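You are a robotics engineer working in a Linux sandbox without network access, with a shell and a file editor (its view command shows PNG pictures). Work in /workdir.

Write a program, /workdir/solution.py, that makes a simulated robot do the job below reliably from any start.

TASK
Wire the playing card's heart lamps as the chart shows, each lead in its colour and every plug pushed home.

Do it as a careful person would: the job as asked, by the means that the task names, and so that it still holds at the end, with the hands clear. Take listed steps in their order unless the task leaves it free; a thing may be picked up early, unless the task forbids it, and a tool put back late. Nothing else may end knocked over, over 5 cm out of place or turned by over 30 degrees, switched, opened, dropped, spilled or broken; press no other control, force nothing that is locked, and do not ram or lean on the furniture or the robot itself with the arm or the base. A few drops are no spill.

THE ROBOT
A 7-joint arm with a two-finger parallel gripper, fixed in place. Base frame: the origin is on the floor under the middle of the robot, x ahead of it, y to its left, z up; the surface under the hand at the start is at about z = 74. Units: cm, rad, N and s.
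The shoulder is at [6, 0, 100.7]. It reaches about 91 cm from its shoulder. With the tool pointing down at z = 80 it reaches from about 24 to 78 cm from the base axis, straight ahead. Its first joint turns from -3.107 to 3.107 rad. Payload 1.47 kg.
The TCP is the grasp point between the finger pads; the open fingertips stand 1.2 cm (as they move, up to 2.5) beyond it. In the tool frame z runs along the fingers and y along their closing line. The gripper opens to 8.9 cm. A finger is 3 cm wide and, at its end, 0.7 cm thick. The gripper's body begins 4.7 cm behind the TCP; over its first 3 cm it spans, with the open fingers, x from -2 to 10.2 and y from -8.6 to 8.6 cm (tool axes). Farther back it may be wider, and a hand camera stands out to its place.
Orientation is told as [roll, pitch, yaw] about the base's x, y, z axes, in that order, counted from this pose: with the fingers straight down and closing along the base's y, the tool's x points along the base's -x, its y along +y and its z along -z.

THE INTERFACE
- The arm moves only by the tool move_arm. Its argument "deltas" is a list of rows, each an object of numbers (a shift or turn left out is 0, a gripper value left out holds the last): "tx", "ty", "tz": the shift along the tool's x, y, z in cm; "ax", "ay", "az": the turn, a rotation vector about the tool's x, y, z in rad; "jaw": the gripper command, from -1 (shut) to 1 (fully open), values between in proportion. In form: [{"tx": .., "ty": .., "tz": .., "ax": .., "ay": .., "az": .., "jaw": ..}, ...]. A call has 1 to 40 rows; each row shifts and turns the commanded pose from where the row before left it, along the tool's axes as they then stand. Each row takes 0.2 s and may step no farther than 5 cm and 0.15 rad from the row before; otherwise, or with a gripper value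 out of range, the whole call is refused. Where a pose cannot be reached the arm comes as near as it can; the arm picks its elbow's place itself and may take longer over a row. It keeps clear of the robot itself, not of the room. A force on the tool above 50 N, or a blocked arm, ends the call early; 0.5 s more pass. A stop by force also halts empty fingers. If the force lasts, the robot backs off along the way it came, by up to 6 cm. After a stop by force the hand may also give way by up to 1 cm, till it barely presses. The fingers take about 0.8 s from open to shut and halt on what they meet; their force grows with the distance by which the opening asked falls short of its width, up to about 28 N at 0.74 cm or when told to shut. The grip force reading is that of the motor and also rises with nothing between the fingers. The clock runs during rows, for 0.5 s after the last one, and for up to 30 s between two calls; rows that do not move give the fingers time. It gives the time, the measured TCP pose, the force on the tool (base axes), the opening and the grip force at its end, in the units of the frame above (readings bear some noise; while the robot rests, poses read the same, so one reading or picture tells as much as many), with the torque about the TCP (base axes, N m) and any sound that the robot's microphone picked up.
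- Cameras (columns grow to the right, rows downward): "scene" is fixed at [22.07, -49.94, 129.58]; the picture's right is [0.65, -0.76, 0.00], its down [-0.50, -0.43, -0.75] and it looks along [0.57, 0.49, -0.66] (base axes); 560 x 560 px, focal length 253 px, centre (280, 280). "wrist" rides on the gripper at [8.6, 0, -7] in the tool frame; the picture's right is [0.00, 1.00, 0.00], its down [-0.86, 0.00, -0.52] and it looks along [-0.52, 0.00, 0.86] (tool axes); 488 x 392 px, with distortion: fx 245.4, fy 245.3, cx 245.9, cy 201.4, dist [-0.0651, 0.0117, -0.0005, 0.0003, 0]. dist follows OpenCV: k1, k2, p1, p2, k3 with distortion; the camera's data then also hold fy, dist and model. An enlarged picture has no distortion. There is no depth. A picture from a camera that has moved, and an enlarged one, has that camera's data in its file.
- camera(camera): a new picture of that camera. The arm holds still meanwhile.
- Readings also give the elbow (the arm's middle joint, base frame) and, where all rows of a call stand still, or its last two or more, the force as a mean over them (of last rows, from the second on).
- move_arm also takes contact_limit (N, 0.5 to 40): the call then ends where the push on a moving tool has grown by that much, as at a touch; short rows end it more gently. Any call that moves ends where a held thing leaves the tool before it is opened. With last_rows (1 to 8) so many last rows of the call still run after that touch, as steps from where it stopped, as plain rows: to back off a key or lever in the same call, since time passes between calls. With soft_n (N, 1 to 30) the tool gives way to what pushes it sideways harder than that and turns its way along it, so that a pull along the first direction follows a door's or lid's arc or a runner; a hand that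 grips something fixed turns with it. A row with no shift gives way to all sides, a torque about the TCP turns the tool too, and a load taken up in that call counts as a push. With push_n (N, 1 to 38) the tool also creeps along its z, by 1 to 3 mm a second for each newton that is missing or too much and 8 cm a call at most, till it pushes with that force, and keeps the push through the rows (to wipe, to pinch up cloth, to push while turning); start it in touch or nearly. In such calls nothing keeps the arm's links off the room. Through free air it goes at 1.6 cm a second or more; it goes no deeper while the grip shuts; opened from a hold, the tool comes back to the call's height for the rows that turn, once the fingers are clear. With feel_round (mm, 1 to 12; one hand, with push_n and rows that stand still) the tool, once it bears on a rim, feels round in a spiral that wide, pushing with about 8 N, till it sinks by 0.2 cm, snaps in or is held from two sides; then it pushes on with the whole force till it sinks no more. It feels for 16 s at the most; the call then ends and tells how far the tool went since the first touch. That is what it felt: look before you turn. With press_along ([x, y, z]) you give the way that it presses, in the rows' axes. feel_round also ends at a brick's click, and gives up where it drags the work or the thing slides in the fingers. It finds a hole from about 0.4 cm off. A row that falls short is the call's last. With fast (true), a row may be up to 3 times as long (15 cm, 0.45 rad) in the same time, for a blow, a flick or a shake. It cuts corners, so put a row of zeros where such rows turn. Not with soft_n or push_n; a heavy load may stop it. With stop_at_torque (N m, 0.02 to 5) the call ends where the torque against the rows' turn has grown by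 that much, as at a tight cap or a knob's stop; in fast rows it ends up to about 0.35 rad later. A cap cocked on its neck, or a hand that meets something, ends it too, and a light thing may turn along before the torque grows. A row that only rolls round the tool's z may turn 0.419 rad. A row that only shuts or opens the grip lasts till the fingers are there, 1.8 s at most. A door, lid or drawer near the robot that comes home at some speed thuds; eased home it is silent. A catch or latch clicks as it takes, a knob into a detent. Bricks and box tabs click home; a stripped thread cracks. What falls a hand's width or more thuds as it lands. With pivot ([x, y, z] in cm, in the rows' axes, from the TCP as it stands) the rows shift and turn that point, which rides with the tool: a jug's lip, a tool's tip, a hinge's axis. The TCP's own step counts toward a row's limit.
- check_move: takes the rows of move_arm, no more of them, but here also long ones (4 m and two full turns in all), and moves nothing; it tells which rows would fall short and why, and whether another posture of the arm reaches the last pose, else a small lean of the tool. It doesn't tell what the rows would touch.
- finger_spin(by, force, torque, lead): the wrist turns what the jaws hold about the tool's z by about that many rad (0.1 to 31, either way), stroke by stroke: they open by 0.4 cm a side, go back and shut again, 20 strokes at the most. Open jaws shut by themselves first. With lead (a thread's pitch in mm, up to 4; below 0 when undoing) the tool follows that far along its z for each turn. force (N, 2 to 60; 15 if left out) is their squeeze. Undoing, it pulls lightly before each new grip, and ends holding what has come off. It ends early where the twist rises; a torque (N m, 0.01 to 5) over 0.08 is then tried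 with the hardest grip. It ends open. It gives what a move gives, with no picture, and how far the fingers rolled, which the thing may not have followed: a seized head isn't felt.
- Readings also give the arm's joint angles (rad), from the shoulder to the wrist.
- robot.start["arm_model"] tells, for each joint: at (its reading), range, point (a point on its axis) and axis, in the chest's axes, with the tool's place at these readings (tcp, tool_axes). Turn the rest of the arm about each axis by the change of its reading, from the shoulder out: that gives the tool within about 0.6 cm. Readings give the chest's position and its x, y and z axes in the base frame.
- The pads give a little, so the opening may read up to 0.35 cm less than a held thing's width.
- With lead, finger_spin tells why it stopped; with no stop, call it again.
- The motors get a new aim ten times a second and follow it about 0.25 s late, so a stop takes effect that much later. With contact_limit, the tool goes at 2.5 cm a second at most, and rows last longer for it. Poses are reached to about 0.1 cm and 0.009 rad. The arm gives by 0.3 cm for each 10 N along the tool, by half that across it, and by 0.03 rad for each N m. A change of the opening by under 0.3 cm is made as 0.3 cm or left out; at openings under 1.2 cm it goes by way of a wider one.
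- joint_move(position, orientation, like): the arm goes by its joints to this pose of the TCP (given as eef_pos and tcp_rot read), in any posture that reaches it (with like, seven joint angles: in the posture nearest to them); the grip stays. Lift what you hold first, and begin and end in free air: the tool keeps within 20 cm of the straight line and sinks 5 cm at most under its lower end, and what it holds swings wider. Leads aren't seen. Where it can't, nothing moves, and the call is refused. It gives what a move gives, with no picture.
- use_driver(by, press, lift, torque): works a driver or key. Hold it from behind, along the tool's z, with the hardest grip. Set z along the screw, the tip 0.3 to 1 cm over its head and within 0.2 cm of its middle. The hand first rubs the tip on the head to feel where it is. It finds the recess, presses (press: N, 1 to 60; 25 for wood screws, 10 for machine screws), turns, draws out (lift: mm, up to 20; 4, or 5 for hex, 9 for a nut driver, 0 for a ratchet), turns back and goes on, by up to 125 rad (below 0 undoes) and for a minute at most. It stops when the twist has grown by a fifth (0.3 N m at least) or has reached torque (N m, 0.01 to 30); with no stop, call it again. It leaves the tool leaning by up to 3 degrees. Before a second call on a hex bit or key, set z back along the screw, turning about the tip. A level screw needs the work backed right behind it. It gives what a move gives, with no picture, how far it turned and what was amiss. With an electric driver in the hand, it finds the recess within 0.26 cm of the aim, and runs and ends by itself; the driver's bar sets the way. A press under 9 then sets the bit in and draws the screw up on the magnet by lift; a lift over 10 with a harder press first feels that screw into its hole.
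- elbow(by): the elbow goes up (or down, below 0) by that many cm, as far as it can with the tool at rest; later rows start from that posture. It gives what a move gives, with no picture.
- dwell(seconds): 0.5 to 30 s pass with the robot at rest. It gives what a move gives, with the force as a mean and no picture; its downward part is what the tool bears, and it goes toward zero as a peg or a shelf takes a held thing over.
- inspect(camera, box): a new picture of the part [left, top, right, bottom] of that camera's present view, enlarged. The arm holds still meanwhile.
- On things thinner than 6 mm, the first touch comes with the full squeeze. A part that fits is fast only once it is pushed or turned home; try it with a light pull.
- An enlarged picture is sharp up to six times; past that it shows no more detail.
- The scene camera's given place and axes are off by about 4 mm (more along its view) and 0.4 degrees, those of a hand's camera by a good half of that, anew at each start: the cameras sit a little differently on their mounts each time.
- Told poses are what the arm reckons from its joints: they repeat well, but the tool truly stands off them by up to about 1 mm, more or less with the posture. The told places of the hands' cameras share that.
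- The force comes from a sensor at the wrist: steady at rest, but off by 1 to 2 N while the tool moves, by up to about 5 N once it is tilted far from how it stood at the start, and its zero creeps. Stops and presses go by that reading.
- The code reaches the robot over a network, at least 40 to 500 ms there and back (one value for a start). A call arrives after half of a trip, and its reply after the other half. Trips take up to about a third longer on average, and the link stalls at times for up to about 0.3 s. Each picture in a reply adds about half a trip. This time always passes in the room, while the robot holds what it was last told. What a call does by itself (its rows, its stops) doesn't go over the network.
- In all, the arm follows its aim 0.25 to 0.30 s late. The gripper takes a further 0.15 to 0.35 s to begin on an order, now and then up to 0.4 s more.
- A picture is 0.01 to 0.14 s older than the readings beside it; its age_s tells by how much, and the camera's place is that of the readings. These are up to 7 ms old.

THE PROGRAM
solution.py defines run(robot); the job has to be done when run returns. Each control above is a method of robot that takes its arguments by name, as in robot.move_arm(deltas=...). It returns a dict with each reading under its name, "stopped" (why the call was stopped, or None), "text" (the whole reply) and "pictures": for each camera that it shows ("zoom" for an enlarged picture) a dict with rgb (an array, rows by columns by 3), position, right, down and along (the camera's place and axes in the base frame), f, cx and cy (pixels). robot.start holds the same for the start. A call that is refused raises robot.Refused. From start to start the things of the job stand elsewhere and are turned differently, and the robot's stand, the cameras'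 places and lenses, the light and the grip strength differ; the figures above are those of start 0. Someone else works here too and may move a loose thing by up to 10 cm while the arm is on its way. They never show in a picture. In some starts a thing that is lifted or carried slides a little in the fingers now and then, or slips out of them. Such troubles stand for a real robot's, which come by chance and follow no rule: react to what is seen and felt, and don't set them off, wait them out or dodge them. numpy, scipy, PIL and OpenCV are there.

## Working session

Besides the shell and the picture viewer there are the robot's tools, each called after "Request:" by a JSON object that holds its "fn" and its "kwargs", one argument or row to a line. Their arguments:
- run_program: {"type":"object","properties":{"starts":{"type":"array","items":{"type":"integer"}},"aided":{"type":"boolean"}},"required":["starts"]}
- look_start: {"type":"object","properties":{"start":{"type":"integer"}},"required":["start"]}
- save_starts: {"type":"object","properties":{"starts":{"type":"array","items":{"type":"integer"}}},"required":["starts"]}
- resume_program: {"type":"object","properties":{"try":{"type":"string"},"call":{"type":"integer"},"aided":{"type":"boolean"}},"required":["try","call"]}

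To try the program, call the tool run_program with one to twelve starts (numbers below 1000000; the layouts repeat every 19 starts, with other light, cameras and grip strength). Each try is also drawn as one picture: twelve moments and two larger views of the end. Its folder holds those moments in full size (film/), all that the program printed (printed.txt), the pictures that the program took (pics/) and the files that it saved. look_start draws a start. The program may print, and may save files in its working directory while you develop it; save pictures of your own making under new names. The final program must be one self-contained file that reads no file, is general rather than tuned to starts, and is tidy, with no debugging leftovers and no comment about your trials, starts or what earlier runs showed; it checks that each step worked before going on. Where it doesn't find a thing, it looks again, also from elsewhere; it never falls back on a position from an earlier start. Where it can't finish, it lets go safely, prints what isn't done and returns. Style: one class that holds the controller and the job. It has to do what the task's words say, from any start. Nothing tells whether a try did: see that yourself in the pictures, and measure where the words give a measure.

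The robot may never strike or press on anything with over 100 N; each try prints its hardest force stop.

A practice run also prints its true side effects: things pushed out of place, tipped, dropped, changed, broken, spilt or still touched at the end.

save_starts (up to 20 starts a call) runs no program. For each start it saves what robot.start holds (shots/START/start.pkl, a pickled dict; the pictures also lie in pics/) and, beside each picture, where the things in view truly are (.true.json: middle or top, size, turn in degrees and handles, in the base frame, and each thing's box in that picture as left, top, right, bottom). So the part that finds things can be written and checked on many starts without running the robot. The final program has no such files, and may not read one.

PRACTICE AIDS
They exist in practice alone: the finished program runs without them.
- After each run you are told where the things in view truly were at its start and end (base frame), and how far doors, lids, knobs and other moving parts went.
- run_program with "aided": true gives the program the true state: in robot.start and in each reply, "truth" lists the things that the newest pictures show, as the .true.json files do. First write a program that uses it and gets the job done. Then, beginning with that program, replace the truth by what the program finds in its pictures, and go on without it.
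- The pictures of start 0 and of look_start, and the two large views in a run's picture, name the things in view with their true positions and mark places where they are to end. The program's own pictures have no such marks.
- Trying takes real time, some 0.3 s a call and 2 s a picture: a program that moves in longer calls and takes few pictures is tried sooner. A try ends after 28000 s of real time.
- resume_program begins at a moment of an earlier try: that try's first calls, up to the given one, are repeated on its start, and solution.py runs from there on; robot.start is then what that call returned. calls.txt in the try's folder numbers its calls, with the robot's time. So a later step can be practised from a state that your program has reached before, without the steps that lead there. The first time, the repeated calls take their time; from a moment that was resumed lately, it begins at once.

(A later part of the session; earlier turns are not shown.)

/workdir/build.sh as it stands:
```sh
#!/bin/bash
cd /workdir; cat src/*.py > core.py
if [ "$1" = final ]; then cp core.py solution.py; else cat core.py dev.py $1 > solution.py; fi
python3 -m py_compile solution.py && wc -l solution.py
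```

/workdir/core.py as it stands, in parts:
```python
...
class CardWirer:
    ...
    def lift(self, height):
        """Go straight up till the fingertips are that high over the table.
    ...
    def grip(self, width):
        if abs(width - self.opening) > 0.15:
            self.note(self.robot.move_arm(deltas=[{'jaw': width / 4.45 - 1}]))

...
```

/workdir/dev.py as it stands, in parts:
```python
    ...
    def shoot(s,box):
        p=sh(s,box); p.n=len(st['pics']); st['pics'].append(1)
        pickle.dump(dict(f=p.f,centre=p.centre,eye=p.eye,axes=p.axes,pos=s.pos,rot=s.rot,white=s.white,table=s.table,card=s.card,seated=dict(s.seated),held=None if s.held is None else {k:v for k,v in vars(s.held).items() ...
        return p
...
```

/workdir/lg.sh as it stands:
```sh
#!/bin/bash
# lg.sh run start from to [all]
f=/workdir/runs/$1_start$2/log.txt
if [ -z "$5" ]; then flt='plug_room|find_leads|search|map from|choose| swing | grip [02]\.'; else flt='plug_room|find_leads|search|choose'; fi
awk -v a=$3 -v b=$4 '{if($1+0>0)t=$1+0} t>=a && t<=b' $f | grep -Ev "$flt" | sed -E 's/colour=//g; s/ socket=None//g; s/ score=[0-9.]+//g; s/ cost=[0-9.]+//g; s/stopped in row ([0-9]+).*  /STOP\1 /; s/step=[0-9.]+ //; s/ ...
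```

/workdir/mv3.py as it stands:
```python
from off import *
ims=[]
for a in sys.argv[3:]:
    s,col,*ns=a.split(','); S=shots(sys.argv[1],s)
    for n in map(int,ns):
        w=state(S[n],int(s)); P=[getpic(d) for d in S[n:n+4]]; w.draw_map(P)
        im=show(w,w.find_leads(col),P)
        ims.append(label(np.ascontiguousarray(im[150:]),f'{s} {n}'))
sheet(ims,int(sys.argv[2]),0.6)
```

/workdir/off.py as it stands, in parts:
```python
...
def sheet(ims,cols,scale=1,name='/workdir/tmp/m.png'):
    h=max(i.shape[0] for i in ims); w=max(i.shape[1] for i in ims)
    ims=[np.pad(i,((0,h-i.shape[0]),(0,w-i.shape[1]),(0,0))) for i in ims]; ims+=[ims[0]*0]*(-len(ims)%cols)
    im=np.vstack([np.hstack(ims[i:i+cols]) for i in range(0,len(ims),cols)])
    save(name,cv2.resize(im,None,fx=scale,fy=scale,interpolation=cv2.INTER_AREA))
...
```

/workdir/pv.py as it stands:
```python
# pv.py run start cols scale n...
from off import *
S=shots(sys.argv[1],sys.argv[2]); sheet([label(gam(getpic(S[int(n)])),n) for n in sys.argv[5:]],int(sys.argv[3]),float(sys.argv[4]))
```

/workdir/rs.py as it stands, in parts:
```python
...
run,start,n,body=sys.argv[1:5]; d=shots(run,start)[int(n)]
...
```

View /workdir/tmp/m.png

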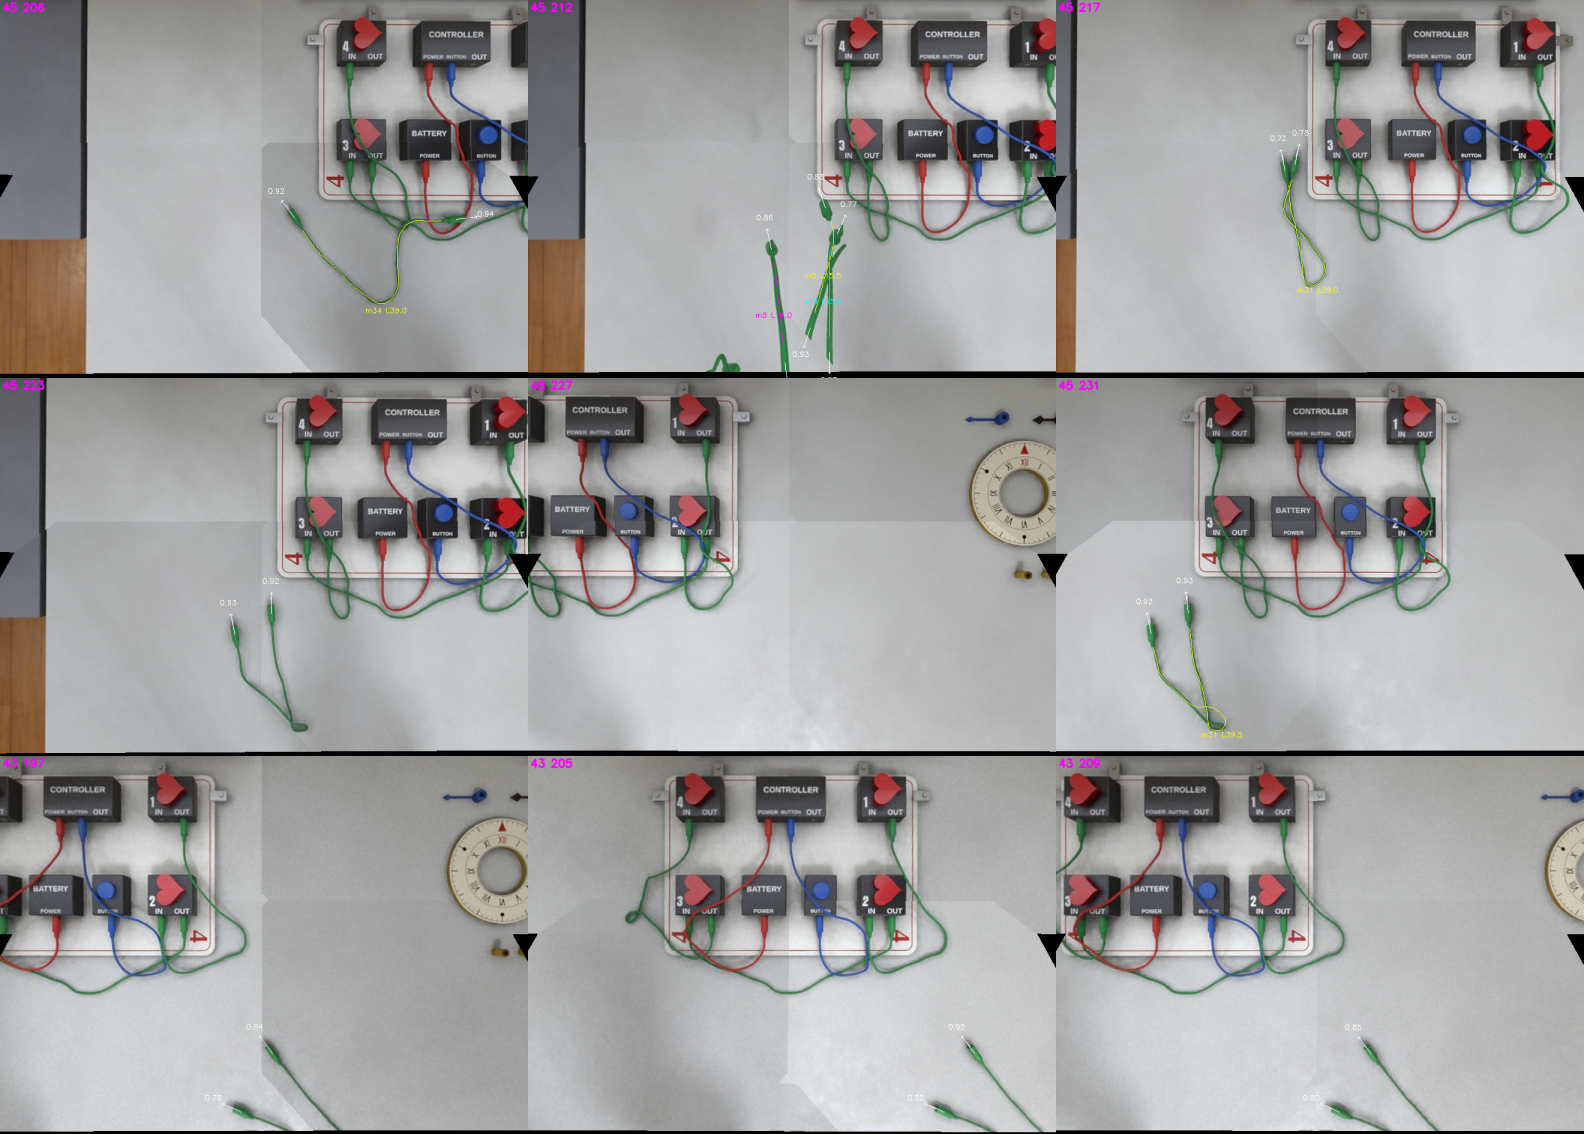

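```bash
cd /workdir && W=190 ./lg.sh 032 45 1363 1425 all | grep -v "find_\|depth"; grep -E "map from|plan_drag|>connect|>pick" runs/032_start43/log.txt | sed -E 's/colour=//g; s/ +/ /g; s/socket=None//; s/plan_drag.*->/plan ->/' | cut -c1-130 | awk '/connect green 2 IN/{f=1} f' | head -n 14
```

```text
1363 swing [51.19,33.01,108.29] <rot 3.14 -0.63> -> None @ [51.24,33.02,108.28] F [0.1,0.0,0.0] o 0.0 j [0.14,1.06] #657
 map from pics [206,207,208,209]
1363 >drag {green pos=[46.7,28.07,74.39] yaw=0.62 mate=[46.4,1.07,74.39] margin=33.89} 1 IN
1363 plan_drag {green pos=[46.7,28.07,74.39] yaw=0.62 mate=[46.4,1.07,74.39] margin=33.89} 1 IN False -> ({point=[33.5,15.88,73.99] yaw=-2.21 lean=0.00 length=15.50},[-8.35,5.51,0.0])
1367 grip 1.90 -> None @ [51.24,33.01,108.29] F [-0.1,0.0,-0.4] o 1.87 j [0.14,1.06] #660
1370 swing [33.5,15.88,85.53] <rot -2.21 -0.00> -> None @ [33.52,15.86,85.57] F [0.0,-0.2,0.0] o 1.87 j [-0.01,-0.4] #661
1374 move [33.58,15.82,78.03] <rot -2.31 -0.00> limit=5 -> True @ [33.5,15.82,78.01] F [-0.1,0.0,-0.1] o 1.87 j [0.0,-0.31] #663
1376 move [33.58,15.82,77.63] <rot -2.31 -0.00> limit=5 -> True @ [33.53,15.85,77.59] F [-0.3,-0.1,0.1] o 1.87 j [0.0,-0.3] #665
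1379 move [33.56,15.83,76.01] <rot -2.32 0.00> limit=2.50 -> False @ [33.56,15.86,76.55] F [-0.5,-0.4,0.3] o 1.87 j [0.0,-0.3] STOP11 #666
1379 touch [0,0,-1.0] 1.60 1.10 -> True @ [33.56,15.86,76.55] F [-0.5,-0.4,0.3] o 1.87 j [0.0,-0.3] STOP11 #666
1381 grip 0 -> None @ [33.57,15.86,76.55] F [-0.2,0.0,-0.3] o 0.29 j [0.0,-0.3] #667
1382 move [33.56,15.86,78.15] limit=5 -> True @ [33.52,15.86,78.17] F [0.1,0.0,-0.5] o 0.29 j [0.0,-0.3] #668
1387 move [25.21,21.37,78.15] limit=5 -> True @ [25.13,21.36,78.09] F [0.3,-0.4,-0.6] o 0.29 j [0.19,-0.05] #669
1387 >let_go
1388 move [25.18,21.36,77.37] limit=4 -> True @ [25.16,21.38,77.38] F [0.1,0.4,-0.1] o 0.24 j [0.19,-0.04] #670
1390 move [25.17,21.37,76.17] <rot -2.32 0.00> limit=2.50 -> False @ [25.21,21.41,76.57] F [0.4,-0.2,0.0] o 0.24 j [0.19,-0.04] STOP9 #671
1390 touch [0,0,-1.0] 1.20 0.00 -> True @ [25.21,21.41,76.57] F [0.4,-0.2,0.0] o 0.24 j [0.19,-0.04] STOP9 #671
1392 grip 2.20 -> None @ [25.13,21.34,76.58] F [-0.1,0.0,-0.2] o 2.16 j [0.19,-0.04] #672
1397 move [25.21,21.41,87.52] limit=5 -> True @ [25.1,21.28,87.49] F [0.0,0.0,-0.1] o 2.16 j [0.16,-0.07] #673
1399 grip 0 -> None @ [25.11,21.28,87.5] F [0.3,0.0,0.1] o 0.0 j [0.16,-0.07] #674
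1401 swing [45.43,28.07,112.0] <rot 3.14 -0.00> -> None @ [45.51,28.05,111.98] F [-0.1,0.0,0.0] o 0.0 j [0.05,0.62] #675
1404 swing [51.19,28.07,108.29] <rot 3.14 -0.63> -> None @ [51.15,28.04,108.32] F [-0.1,0.4,-0.5] o 0.0 j [0.03,0.98] #678
 map from pics [212,213,214,215]
1404 >drag {green pos=[24.2,21.9,74.39] yaw=-3.14 mate=[43.9,20.6,74.39] margin=0.18} 1 IN
1404 plan_drag {green pos=[24.2,21.9,74.39] yaw=-3.14 mate=[43.9,20.6,74.39] margin=0.18} 1 IN False -> ({point=[29.3,21.9,73.99] yaw=-3.14 lean=0.00 length=2.50},[14.76,18.92,0.0])
1411 grip 1.90 -> None @ [51.17,28.04,108.32] F [-0.1,-0.2,0.0] o 1.87 j [0.03,0.98] #681
1413 swing [29.3,21.9,85.53] <rot -3.14 -0.00> -> None @ [29.29,21.94,85.54] F [-0.2,0.0,0.1] o 1.87 j [-0.02,0.76] #682
1413 !drag the cable is not where it was
1413 >recover 1 IN None
1415 grip 2.20 -> None @ [29.29,21.94,85.53] F [-0.2,-0.1,0.0] o 2.2 j [-0.02,0.76] #684
1416 move [29.29,21.94,87.54] limit=5 -> True @ [29.25,21.91,87.59] F [0.0,-0.4,-0.4] o 2.2 j [-0.01,0.76] #685
1418 grip 0 -> None @ [29.25,21.9,87.57] F [0.0,-0.3,-0.2] o 0.0 j [-0.01,0.76] #686
1420 swing [45.43,21.9,112.0] <rot 3.14 -0.00> -> None @ [45.46,21.86,112.02] F [-0.2,-0.2,-0.2] o 0.0 j [-0.02,0.51] #687
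1423 swing [51.19,21.9,108.29] <rot 3.14 -0.63> -> None @ [51.19,21.85,108.29] F [0.0,0.0,-0.1] o 0.0 j [0.06,0.82] #690
 map from pics [217,218,219,220]
1423 >drag {green pos=[55.5,26.12,74.39] yaw=-0.20 mate=[54.6,27.82,74.39] margin=31.01} 1 IN
1423 plan_drag {green pos=[55.5,26.12,74.39] yaw=-0.20 mate=[54.6,27.82,74.39] margin=31.01} 1 IN True -> ({point=[40.76,22.21,73.99] yaw=-2.52 lean=0.00 length=14.50},[-13.44,3.91,0.0])
472 >connect green 2 IN None -36.928
 map from pics [89, 90, 91, 92]
476 plan -> ({point=[61.69, -39.57, 73.98] yaw=-2.931 lean=0.000 length=13.500 cost=0.000},[-30.73, 8.94, 0.0])
 map from pics [95, 96, 97, 98]
520 plan -> ({point=[37.04, -38.19, 73.98] yaw=-2.998 lean=0.000 length=28.500 cost=0.000},[-11.55, -7.9, 0.0])
 map from pics [101, 102, 103, 104]
558 plan -> ({point=[43.85, -47.29, 73.98] yaw=1.899 lean=0.000 length=9.500 cost=0.000},[-6.35, 7.73, 0.0])
 map from pics [107, 108, 109, 110]
610 >pick {green pos=[40.0, -28.2, 74.38] yaw=1.152 score=0.857  mate=[57.9, -47.0, 74.38] margin=34.779} 1.285
665 >connect green 1 OUT 2 IN -41.528
 map from pics [119, 120, 121, 122]
669 >pick {green pos=[57.3, -45.8, 74.38] yaw=-0.733 score=0.933  mate=[54.84, -18.91, 74.38] margin=40.706} 3.146
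732 >connect red battery None 23.072
 map from pics [131, 132, 133, 134]
```

```bash
cd /workdir && python3 pv.py 032 45 3 0.8 210 211 212 213 216 217
```

```text
(no output)
```

View /workdir/tmp/m.png

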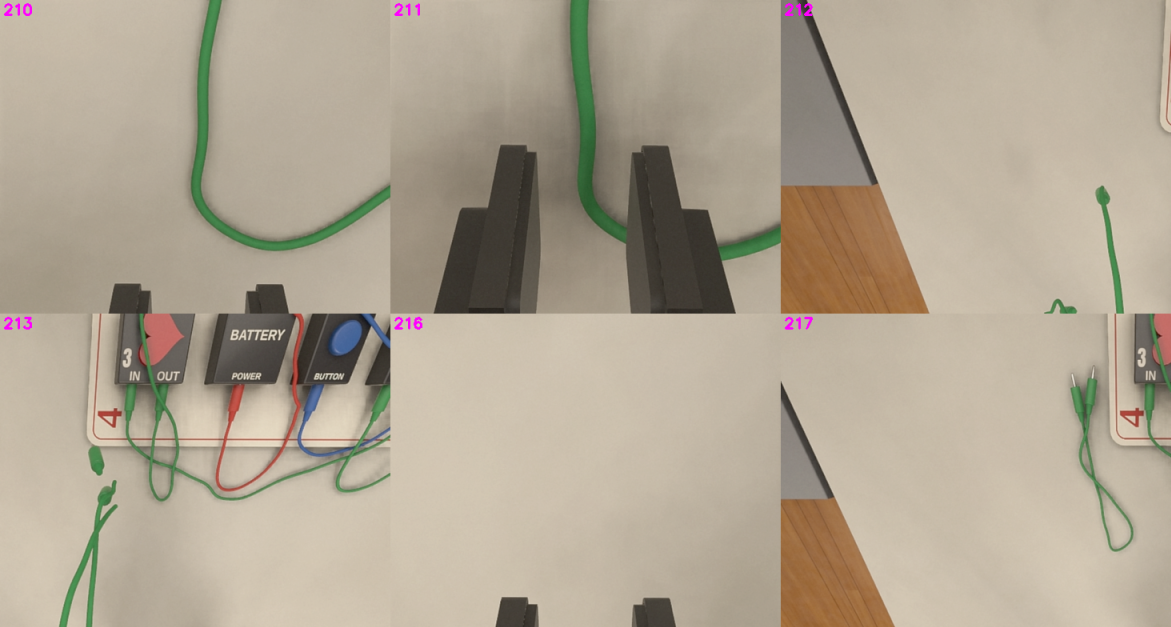

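```bash
cd /workdir && grep -c -i thud runs/032_start45/calls.txt; tail -n 3 runs/032_start45/calls.txt | cut -c1-200; cat > xb.py <<'EOF'
def main(w):
    def look():
        w.shoot((96,150,396,392))
        p=w.robot.start['pictures']['scene']; 
        seen=np.array([p['right'],p['down'],p['along']])@(w.pos-np.array(p['position'])) if 'scene' in w.robot.start['pictures'] else None
    def look():
        w.shoot((96,150,396,392))
        seen=np.array([[0.65,-0.76,0],[-0.5,-0.43,-0.75],[0.57,0.49,-0.66]])@(w.pos-np.array([22.07,-49.94,129.58])); c=280+253*seen[:2]/seen[2]
        w.robot.inspect(camera='scene',box=[int(max(c[0]-40,0)),int(c[1]-40),int(max(c[0]-40,0)+80),int(c[1]+40)])
    look(); w.grip(2.2); look(); w.lift(2); look(); w.lift(6); look(); w.lift(11); look()
EOF
python3 rs.py 032 45 211 xb.py;  python3 mv3.py 032 2 43,green,89,95,101,107
```

```text
0
847 1733.7 s joint_move
848 1734.0 s inspect
849 1734.5 s inspect
1505 solution.py
```

View /workdir/tmp/m.png

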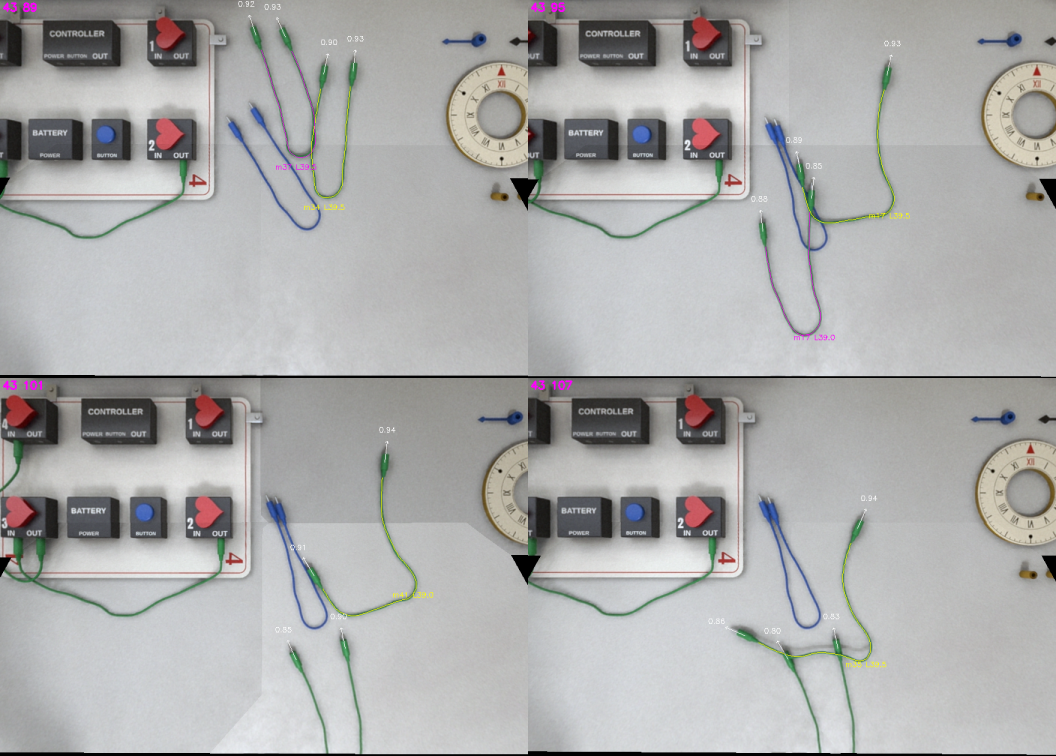

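Request:
{"fn": "resume_program", "kwargs": {
  "try": "032_start45",
  "call": 671
}}

```text
start 45: the program ran to its end; ended at 1403 s after 14 calls; force stops 0; side effects: card green lead is still touched; picture: runs/034_start45/film.png
truly, at the start (base frame, cm): red lead middle [50.2, 25.6, 74.4]; red plug middle [60.9, 29.6, 74.6], turned -70.0 degrees; red plug middle [62.4, 25.5, 74.6], turned -70.0 degrees; blue lead middle [56.5, -22.4, 74.2]; blue plug middle [68.9, -21.0, 74.6], turned -101.0 degrees; blue plug middle [68.0, -25.3, 74.6], turned -101.0 degrees; green lead middle [66.3, -35.4, 74.2]; green lead middle [62.2, -51.6, 74.2]; green plug middle [71.8, -44.0, 74.6], turned -62.0 degrees; green plug middle [73.9, -47.9, 74.6], turned -62.0 degrees; green lead middle [61.1, 34.3, 74.2]; green plug middle [73.4, 35.4, 74.6], turned -95.0 degrees; green plug middle [73.0, 31.1, 74.6], turned -95.0 degrees; green lead middle [59.2, 53.3, 74.2]; green plug middle [70.6, 48.7, 74.6], turned -122.0 degrees; green plug middle [68.3, 45.0, 74.6], turned -122.0 degrees
truly, at the end (base frame, cm): red lead middle [53.8, 3.3, 75.6]; blue lead middle [56.6, -5.9, 76.4]; green lead middle [53.0, 17.0, 76.7]; green lead middle [53.4, -13.3, 76.2]; green lead middle [32.0, 20.2, 80.0]; green plug middle [38.2, 26.9, 74.8], turned -73.0 degrees; green plug middle [45.0, 13.7, 75.3], turned -93.0 degrees; green lead middle [47.3, 3.1, 74.7]
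```

```bash
cd /workdir && ls runs/034_start45/pics | grep png; python3 - <<'EOF'
from off import *
fs=sorted(glob.glob('runs/034_start45/pics/*zoom*.png'))
ims=[cv2.resize(cv2.imread(f)[...,::-1],(400,340)) for f in fs]
sheet(ims[0::2]+ims[1::2],5,0.9)
EOF
```

```text
729_zoom.png
730_zoom.png
732_zoom.png
733_zoom.png
735_zoom.png
736_zoom.png
738_zoom.png
739_zoom.png
741_zoom.png
742_zoom.png
```

View /workdir/tmp/m.png

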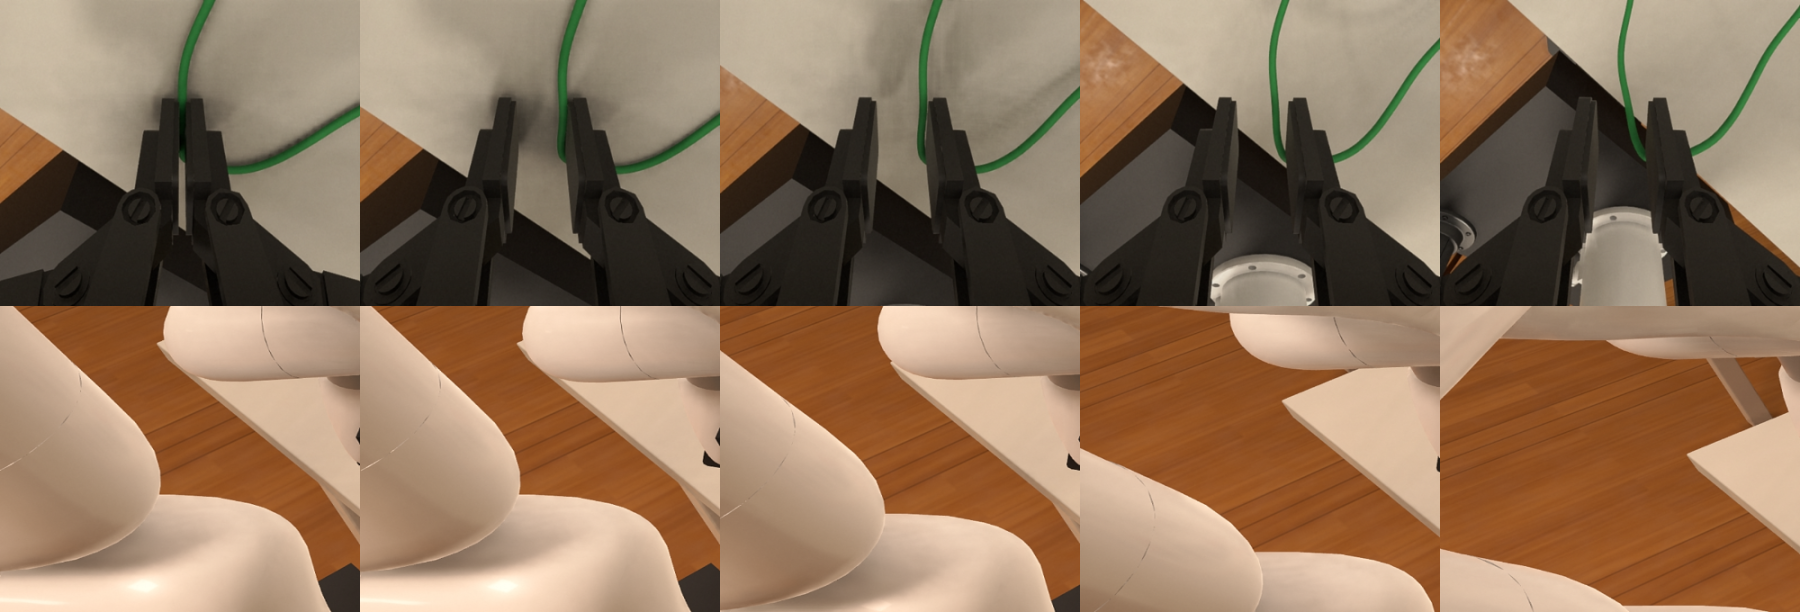

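```bash
cd /workdir && wc -l src/*.py && cat src/a_head.py src/b_arm.py
```

```text
  137 src/a_head.py
  173 src/b_arm.py
  176 src/c_cam.py
  172 src/d_leads.py
  405 src/e_pick.py
  193 src/f_insert.py
  180 src/g_job.py
 1436 total
"""Wire the heart lamps of the playing card as its chart shows.

Lengths are in cm, angles in rad, forces in N, and places in the robot's base frame.
"""
from types import SimpleNamespace as Item

import cv2
import numpy as np
from scipy import ndimage, optimize
from scipy.spatial.transform import Rotation


class CardWirer:
    """Controller and job: finds the card and the leads and plugs each lead in at both ends."""

    # The chart: each lead's colour and the two sockets that it joins, in working order.
    CHART = (('green', '2 OUT', '3 IN'), ('green', '3 OUT', '4 IN'), ('green', '2 IN', '1 OUT'),
             ('red', 'battery', 'controller POWER'), ('blue', 'button', 'controller BUTTON'),
             ('green', '1 IN', 'controller OUT'))

    # The card in its own frame: the origin is on the table under the middle of the front
    # modules' socket faces, x points into the sockets and y to the left.
    SOCKETS = {'3 IN': (0, 16.2), '3 OUT': (0, 12.6), 'battery': (0, 4.2), 'button': (0, -4.7),
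               '2 IN': (0, -12.6), '2 OUT': (0, -16.2), '4 IN': (15.6, 16.2),
               'controller POWER': (15.6, 3.6), 'controller BUTTON': (15.6, 0),
               'controller OUT': (15.6, -3.6), '1 IN': (15.6, -12.6), '1 OUT': (15.6, -16.2)}
    MODULES = ((0, 14.4, 6.8), (0, 4.2, 6.8), (0, -4.7, 4.8), (0, -14.4, 6.8),
               (15.6, 14.4, 6.8), (15.6, 0, 10.8), (15.6, -14.4, 6.8))     # face x, y, width
    MODULE_DEPTH, MODULE_TOP, SOCKET_HEIGHT = 6.2, 3.6, 2.0
    CARD_X, CARD_Y, CARD_TOP = (-6.6, 23.4), 21.0, 0.6
    RING = {'red': 0.36, 'green': 0.26, 'blue': 0.26}       # radius of the ring round a socket

    # A lead. A plug's place is the middle of its body; its axis points towards its pin.
    CABLE, BODY, RADIUS, BOOT = 40.0, 2.8, 0.58, 1.2
    PIN = {'red': 1.0, 'green': 1.4, 'blue': 1.4}
    PIN_RADIUS = {'red': 0.275, 'green': 0.175, 'blue': 0.175}
    CHANNEL = {'red': 0, 'green': 1, 'blue': 2}
    TINT = {'red': 0.5, 'green': 0.24, 'blue': 0.33}        # its channel's lead over the others

    # The robot.
    FINGER = 2.54               # fingertips beyond the TCP when they hold a plug
    EYE = np.array([8.57, 0.0, -6.99])      # the wrist camera as built, in the tool's axes
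    VIEW = np.array([[0, 1, 0], [-0.856, 0, -0.517], [-0.517, 0, 0.856]])   # right, down, along
    WRIST_LIMIT = 2.95          # the last joint is kept this side of its stop
    REACH = 70.5                # from the shoulder, at table height with the fingers down
    AHEAD = 0.55                # a held plug's middle lies this far ahead of the TCP
    STIFFNESS = 24.0            # N for each cm that the arm's aim runs ahead in a level push
    SAG = 0.25                  # the angle at which that aim has to rise to keep the push level
    UP = np.array([0.0, 0.0, 1.0])
    CELL = 0.1                  # side of a map cell

    class Failed(Exception):
        """A step did not work."""

    def __init__(self, robot):
        self.robot = robot
        self.snapped = False            # whether a plug was heard to snap home
        self.note(robot.start)
        self.aimed = self.pos           # where the arm was last told to be
        model, chest = robot.start['arm_model'], np.array(robot.start['chest position'])
        self.arm = Item(at=np.array(model['at']), range=np.array(model['range']),
                        points=np.array(model['point']) + chest,
                        axes=np.array([self.unit(a) for a in model['axis']]),
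                        tcp=np.array(model['tcp']) + chest, tool=np.array(model['tool_axes']).T)
        self.shoulder = self.arm.points[1]
        self.table = 74.0               # as stated; refined by touch
        self.eye = self.EYE             # refined by a look at the fingers
        self.white = np.ones(3)
        self.card = None
        self.seated = {}                # socket -> colour of the plug in it
        self.felt = {}                  # socket -> its place as felt and seen from close by
        self.home = {}                  # socket -> where its plug was seen once it was home
        self.map = None
        self.held = None                # the plug in the fingers
        self.tried = []                 # places where a grip has failed

    # ------------------------------------------------------------------ geometry

    @staticmethod
    def unit(vector):
        return np.asarray(vector, float) / np.linalg.norm(vector, axis=-1, keepdims=True)

    @staticmethod
    def wrap(angle):
        return (angle + np.pi) % (2 * np.pi) - np.pi

    @staticmethod
    def heading(yaw, rise=0.0):
        return np.stack(np.broadcast_arrays(np.cos(yaw) * np.cos(rise),
                                            np.sin(yaw) * np.cos(rise), np.sin(rise)), -1)

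    @staticmethod
    def attitude(yaw, lean=0.0, roll=0.0):
        """Tool axes with the hand facing yaw, the fingers leaning that way and rolled about it."""
        return Rotation.from_euler('yxz', [-lean, roll, yaw]).as_matrix() @ np.diag([-1.0, 1, -1])

    @staticmethod
    def yaw_of(rot):
        return np.arctan2(-rot[0, 1], rot[1, 1])

    @staticmethod
    def on_level(eye, points, z):
        """Where the rays from an eye through points meet the level z."""
        return eye + (points - eye) * ((z - eye[2]) / (points[..., 2] - eye[2]))[..., None]

    def bearing(self, points):
        return np.arctan2(points[..., 1] - self.shoulder[1], points[..., 0] - self.shoulder[0])

    def radius(self, points):
        return np.linalg.norm(points[..., :2] - self.shoulder[:2], axis=-1)

    def from_card(self, x, y, z=0.0, card=None):
        cx, cy, yaw = self.card if card is None else card
        c, s = np.cos(yaw), np.sin(yaw)
        return np.stack(np.broadcast_arrays(cx + c * x - s * y, cy + s * x + c * y,
                                            self.table + z), -1)

    def to_card(self, points):
        cx, cy, yaw = self.card
        x, y = points[..., 0] - cx, points[..., 1] - cy
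        return np.cos(yaw) * x + np.sin(yaw) * y, np.cos(yaw) * y - np.sin(yaw) * x

    def socket(self, name):
        return self.from_card(*self.SOCKETS[name], self.SOCKET_HEIGHT)

    def off_card(self, points):
        """Distance of points from the card; negative on it."""
        x, y = self.to_card(points)
        return np.maximum(np.maximum(self.CARD_X[0] - x, x - self.CARD_X[1]), abs(y) - self.CARD_Y)

    def off_modules(self, points):
        """Distance of points from the nearest module; negative over one."""
        x, y = self.to_card(points)
        return np.min([np.maximum(np.maximum(face - x, x - face - self.MODULE_DEPTH),
                                  abs(y - middle) - width / 2)
                       for face, middle, width in self.MODULES], 0)

    # ------------------------------------------------------------------ arm

    def note(self, reply):
        self.reply = reply
        self.pos = np.array(reply['eef_pos'], float)
        self.rot = Rotation.from_euler('xyz', reply['tcp_rot']).as_matrix() @ self.attitude(0)
        self.joints = np.array(reply['joint angles'], float)
        self.opening = reply['opening']
        self.snapped |= 'snap' in reply['text']
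        return reply

    def forward(self, joints):
        """Tool place, tool axes and Jacobian at these joint angles."""
        turn, shift, points, axes = np.eye(3), np.zeros(3), [], []
        for point, axis, angle in zip(self.arm.points, self.arm.axes, joints - self.arm.at):
            points.append(turn @ point + shift)
            axes.append(turn @ axis)
            step = cv2.Rodrigues(axes[-1] * angle)[0]
            turn, shift = step @ turn, step @ (shift - points[-1]) + points[-1]
        pos = turn @ self.arm.tcp + shift
        jacobian = np.vstack([np.cross(axes, pos - np.array(points)).T, 30 * np.array(axes).T])
        return pos, turn @ self.arm.tool, jacobian

    def inverse(self, pos, rot, joints, fixed):
        """Joint angles for a pose, with one joint left as it is; None if there are none."""
        joints, free = np.array(joints, float), np.arange(7) != fixed
        for _ in range(40):
            at, axes, jacobian = self.forward(joints)
            error = np.r_[pos - at, 30 * Rotation.from_matrix(rot @ axes.T).as_rotvec()]
            if np.linalg.norm(error) < 0.02:
                return joints
            jacobian = jacobian[:, free]
            step = jacobian.T @ np.linalg.solve(jacobian @ jacobian.T + 0.5 * np.eye(6), error)
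            joints[free] += step * min(1, 0.3 / abs(step).max())
        return None

    def wrist_angle(self, pos, rot, near=0.0):
        """The last joint's angle for a pose with the elbow upright: the value nearest to near."""
        return near + self.wrap(np.pi + self.bearing(pos) - self.yaw_of(rot) - near)

    def posture(self, pos, rot, near=0.0):
        """Joint angles for a pose, with the wrist wound as near to near as the pose allows.

        The elbow swings out as far as keeps the last joint off its stop. Gives None where
        that is not enough or the pose is out of reach.
        """
        guess = [self.bearing(pos), 0.4, 0, 1.5, 0, 1.2, self.wrist_angle(pos, rot, near)]
        joints = self.inverse(pos, rot, guess, 2)
        if joints is None or abs(joints[6]) > self.WRIST_LIMIT + 0.65:
            return None
        while joints is not None and abs(joints[6]) > self.WRIST_LIMIT + 1e-6:
            joints[6] = np.sign(joints[6]) * max(self.WRIST_LIMIT, abs(joints[6]) - 0.08)
            joints = self.inverse(pos, rot, joints, 6)
        if joints is None or joints[3] < 0.35:
            return None
        inside = (joints > self.arm.range[:, 0] + 0.05) & (joints < self.arm.range[:, 1] - 0.05)
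        return joints if inside.all() else None

    def feasible(self, pos, rot, near, height):
        """Whether the wrist can be wound so at a pose and up to that height over it."""
        return all(self.posture(pos + rise * self.UP, rot, near) is not None
                   for rise in (0, height))

    def swing(self, pos, rot, near=0.0):
        """Go through free air by the joints, by way of a halfway posture if need be."""
        joints = self.posture(pos, rot, near)
        if joints is None:
            raise self.Failed('a pose is out of reach')
        for share in (1, 0.5, 1, 0.5, 1):
            target = self.joints + share * (joints - self.joints)
            place, axes = pos, rot
            if share < 1:
                place, axes, _ = self.forward(target)
                place[2] = max(place[2], pos[2], self.pos[2]) + 2
            angles = Rotation.from_matrix(axes @ self.attitude(0)).as_euler('xyz')
            try:
                self.note(self.robot.joint_move(position=place.tolist(), like=target.tolist(),
                                                orientation=angles.tolist()))
            except self.robot.Refused:
                continue
            self.aimed = self.pos
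            if self.reply['stopped']:
                break
            if np.linalg.norm(self.pos - pos) < 1 and share == 1:
                return
        raise self.Failed('a move fell short')

    def move(self, pos, rot=None, step=4.0, limit=None):
        """Go in a straight line, step cm a row; tells whether the move ran to its end."""
        rot = self.rot if rot is None else rot
        shift, turn = pos - self.aimed, Rotation.from_matrix(self.rot.T @ rot).as_rotvec()
        count = int(max(np.linalg.norm(shift) / step, np.linalg.norm(turn) / 0.12)) + 1
        rows = []
        for row in range(count):
            axes = self.rot @ Rotation.from_rotvec(turn * row / count).as_matrix()
            values = np.r_[axes.T @ shift, turn] / count
            rows.append(dict(zip(('tx', 'ty', 'tz', 'ax', 'ay', 'az'), values.tolist())))
        guard = {} if limit is None else {'contact_limit': float(limit)}
        for first in range(0, len(rows), 40):
            if self.note(self.robot.move_arm(deltas=rows[first:first + 40], **guard))['stopped']:
                self.aimed = self.pos
                return False
        self.aimed = pos + 0.4 * (self.pos - pos)
        return True

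    def ease_wrist(self):
        """Let the elbow swing out farther till the last joint is off its stop."""
        for _ in range(3):
            if abs(self.joints[6]) < self.WRIST_LIMIT + 0.03:
                return
            self.note(self.robot.elbow(by=-2.0))

    def approach(self, pos, rot, limit=5):
        """Go to a near pose, where nothing should be in the way."""
        for _ in range(2):
            if self.move(pos, rot, step=0.5, limit=limit):
                return
        raise self.Failed('something is in the way')

    def touch(self, way, distance, expected=np.inf):
        """Creep along way till the tool bears on something; tells whether it does.

        A stop short of the expected distance counts only if a second try ends there too.
        """
        start, rot = self.pos, self.rot
        goal = self.aimed + way * distance
        while not self.move(goal, rot, step=0.13, limit=2.5):
            gone = (self.pos - start) @ way
            if gone > expected - 0.15:
                return True
            expected, last = np.inf, gone
            if self.move(goal, rot, step=0.13, limit=2.5):
                break
            if (self.pos - start) @ way < last + 0.08:
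                return True
        return False

    def lift(self, height):
        """Go straight up till the fingertips are that high over the table.

        An empty hand that is held back gives way, so that a loop of cable slides off its finger.
        """
        limit = 8 if self.held else 5
        for _ in range(5):
            rise = self.table + self.FINGER + height - self.pos[2]
            if rise < 0.3:
                return
            if self.move(self.aimed + rise * self.UP, step=1.5, limit=limit) or self.held:
                return
            if np.linalg.norm(self.reply['force']) > 2.5:
                self.give_way()

    def give_way(self):
        """Follow the level pull of a cable; a faint pull is taken to come from the card."""
        if self.card is not None:
            middle = self.from_card(8, 0, self.pos[2] - self.table)
            pull = self.reply['force'] + 1.5 * self.unit(middle - self.pos)
            self.move(self.aimed + 4 * self.unit(pull * [1, 1, 0]), step=1.0, limit=5)

    def grip(self, width):
        if abs(width - self.opening) > 0.15:
            self.note(self.robot.move_arm(deltas=[{'jaw': width / 4.45 - 1}]))

    def shut_empty(self):
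        """Rise and shut the fingers, shedding a cable that has stayed between them."""
        for height in (11, 11, 14, 17):
            self.lift(height)
            self.grip(0)
            if self.opening < 0.1:
                return
            self.grip(3.0)
            self.give_way()
```

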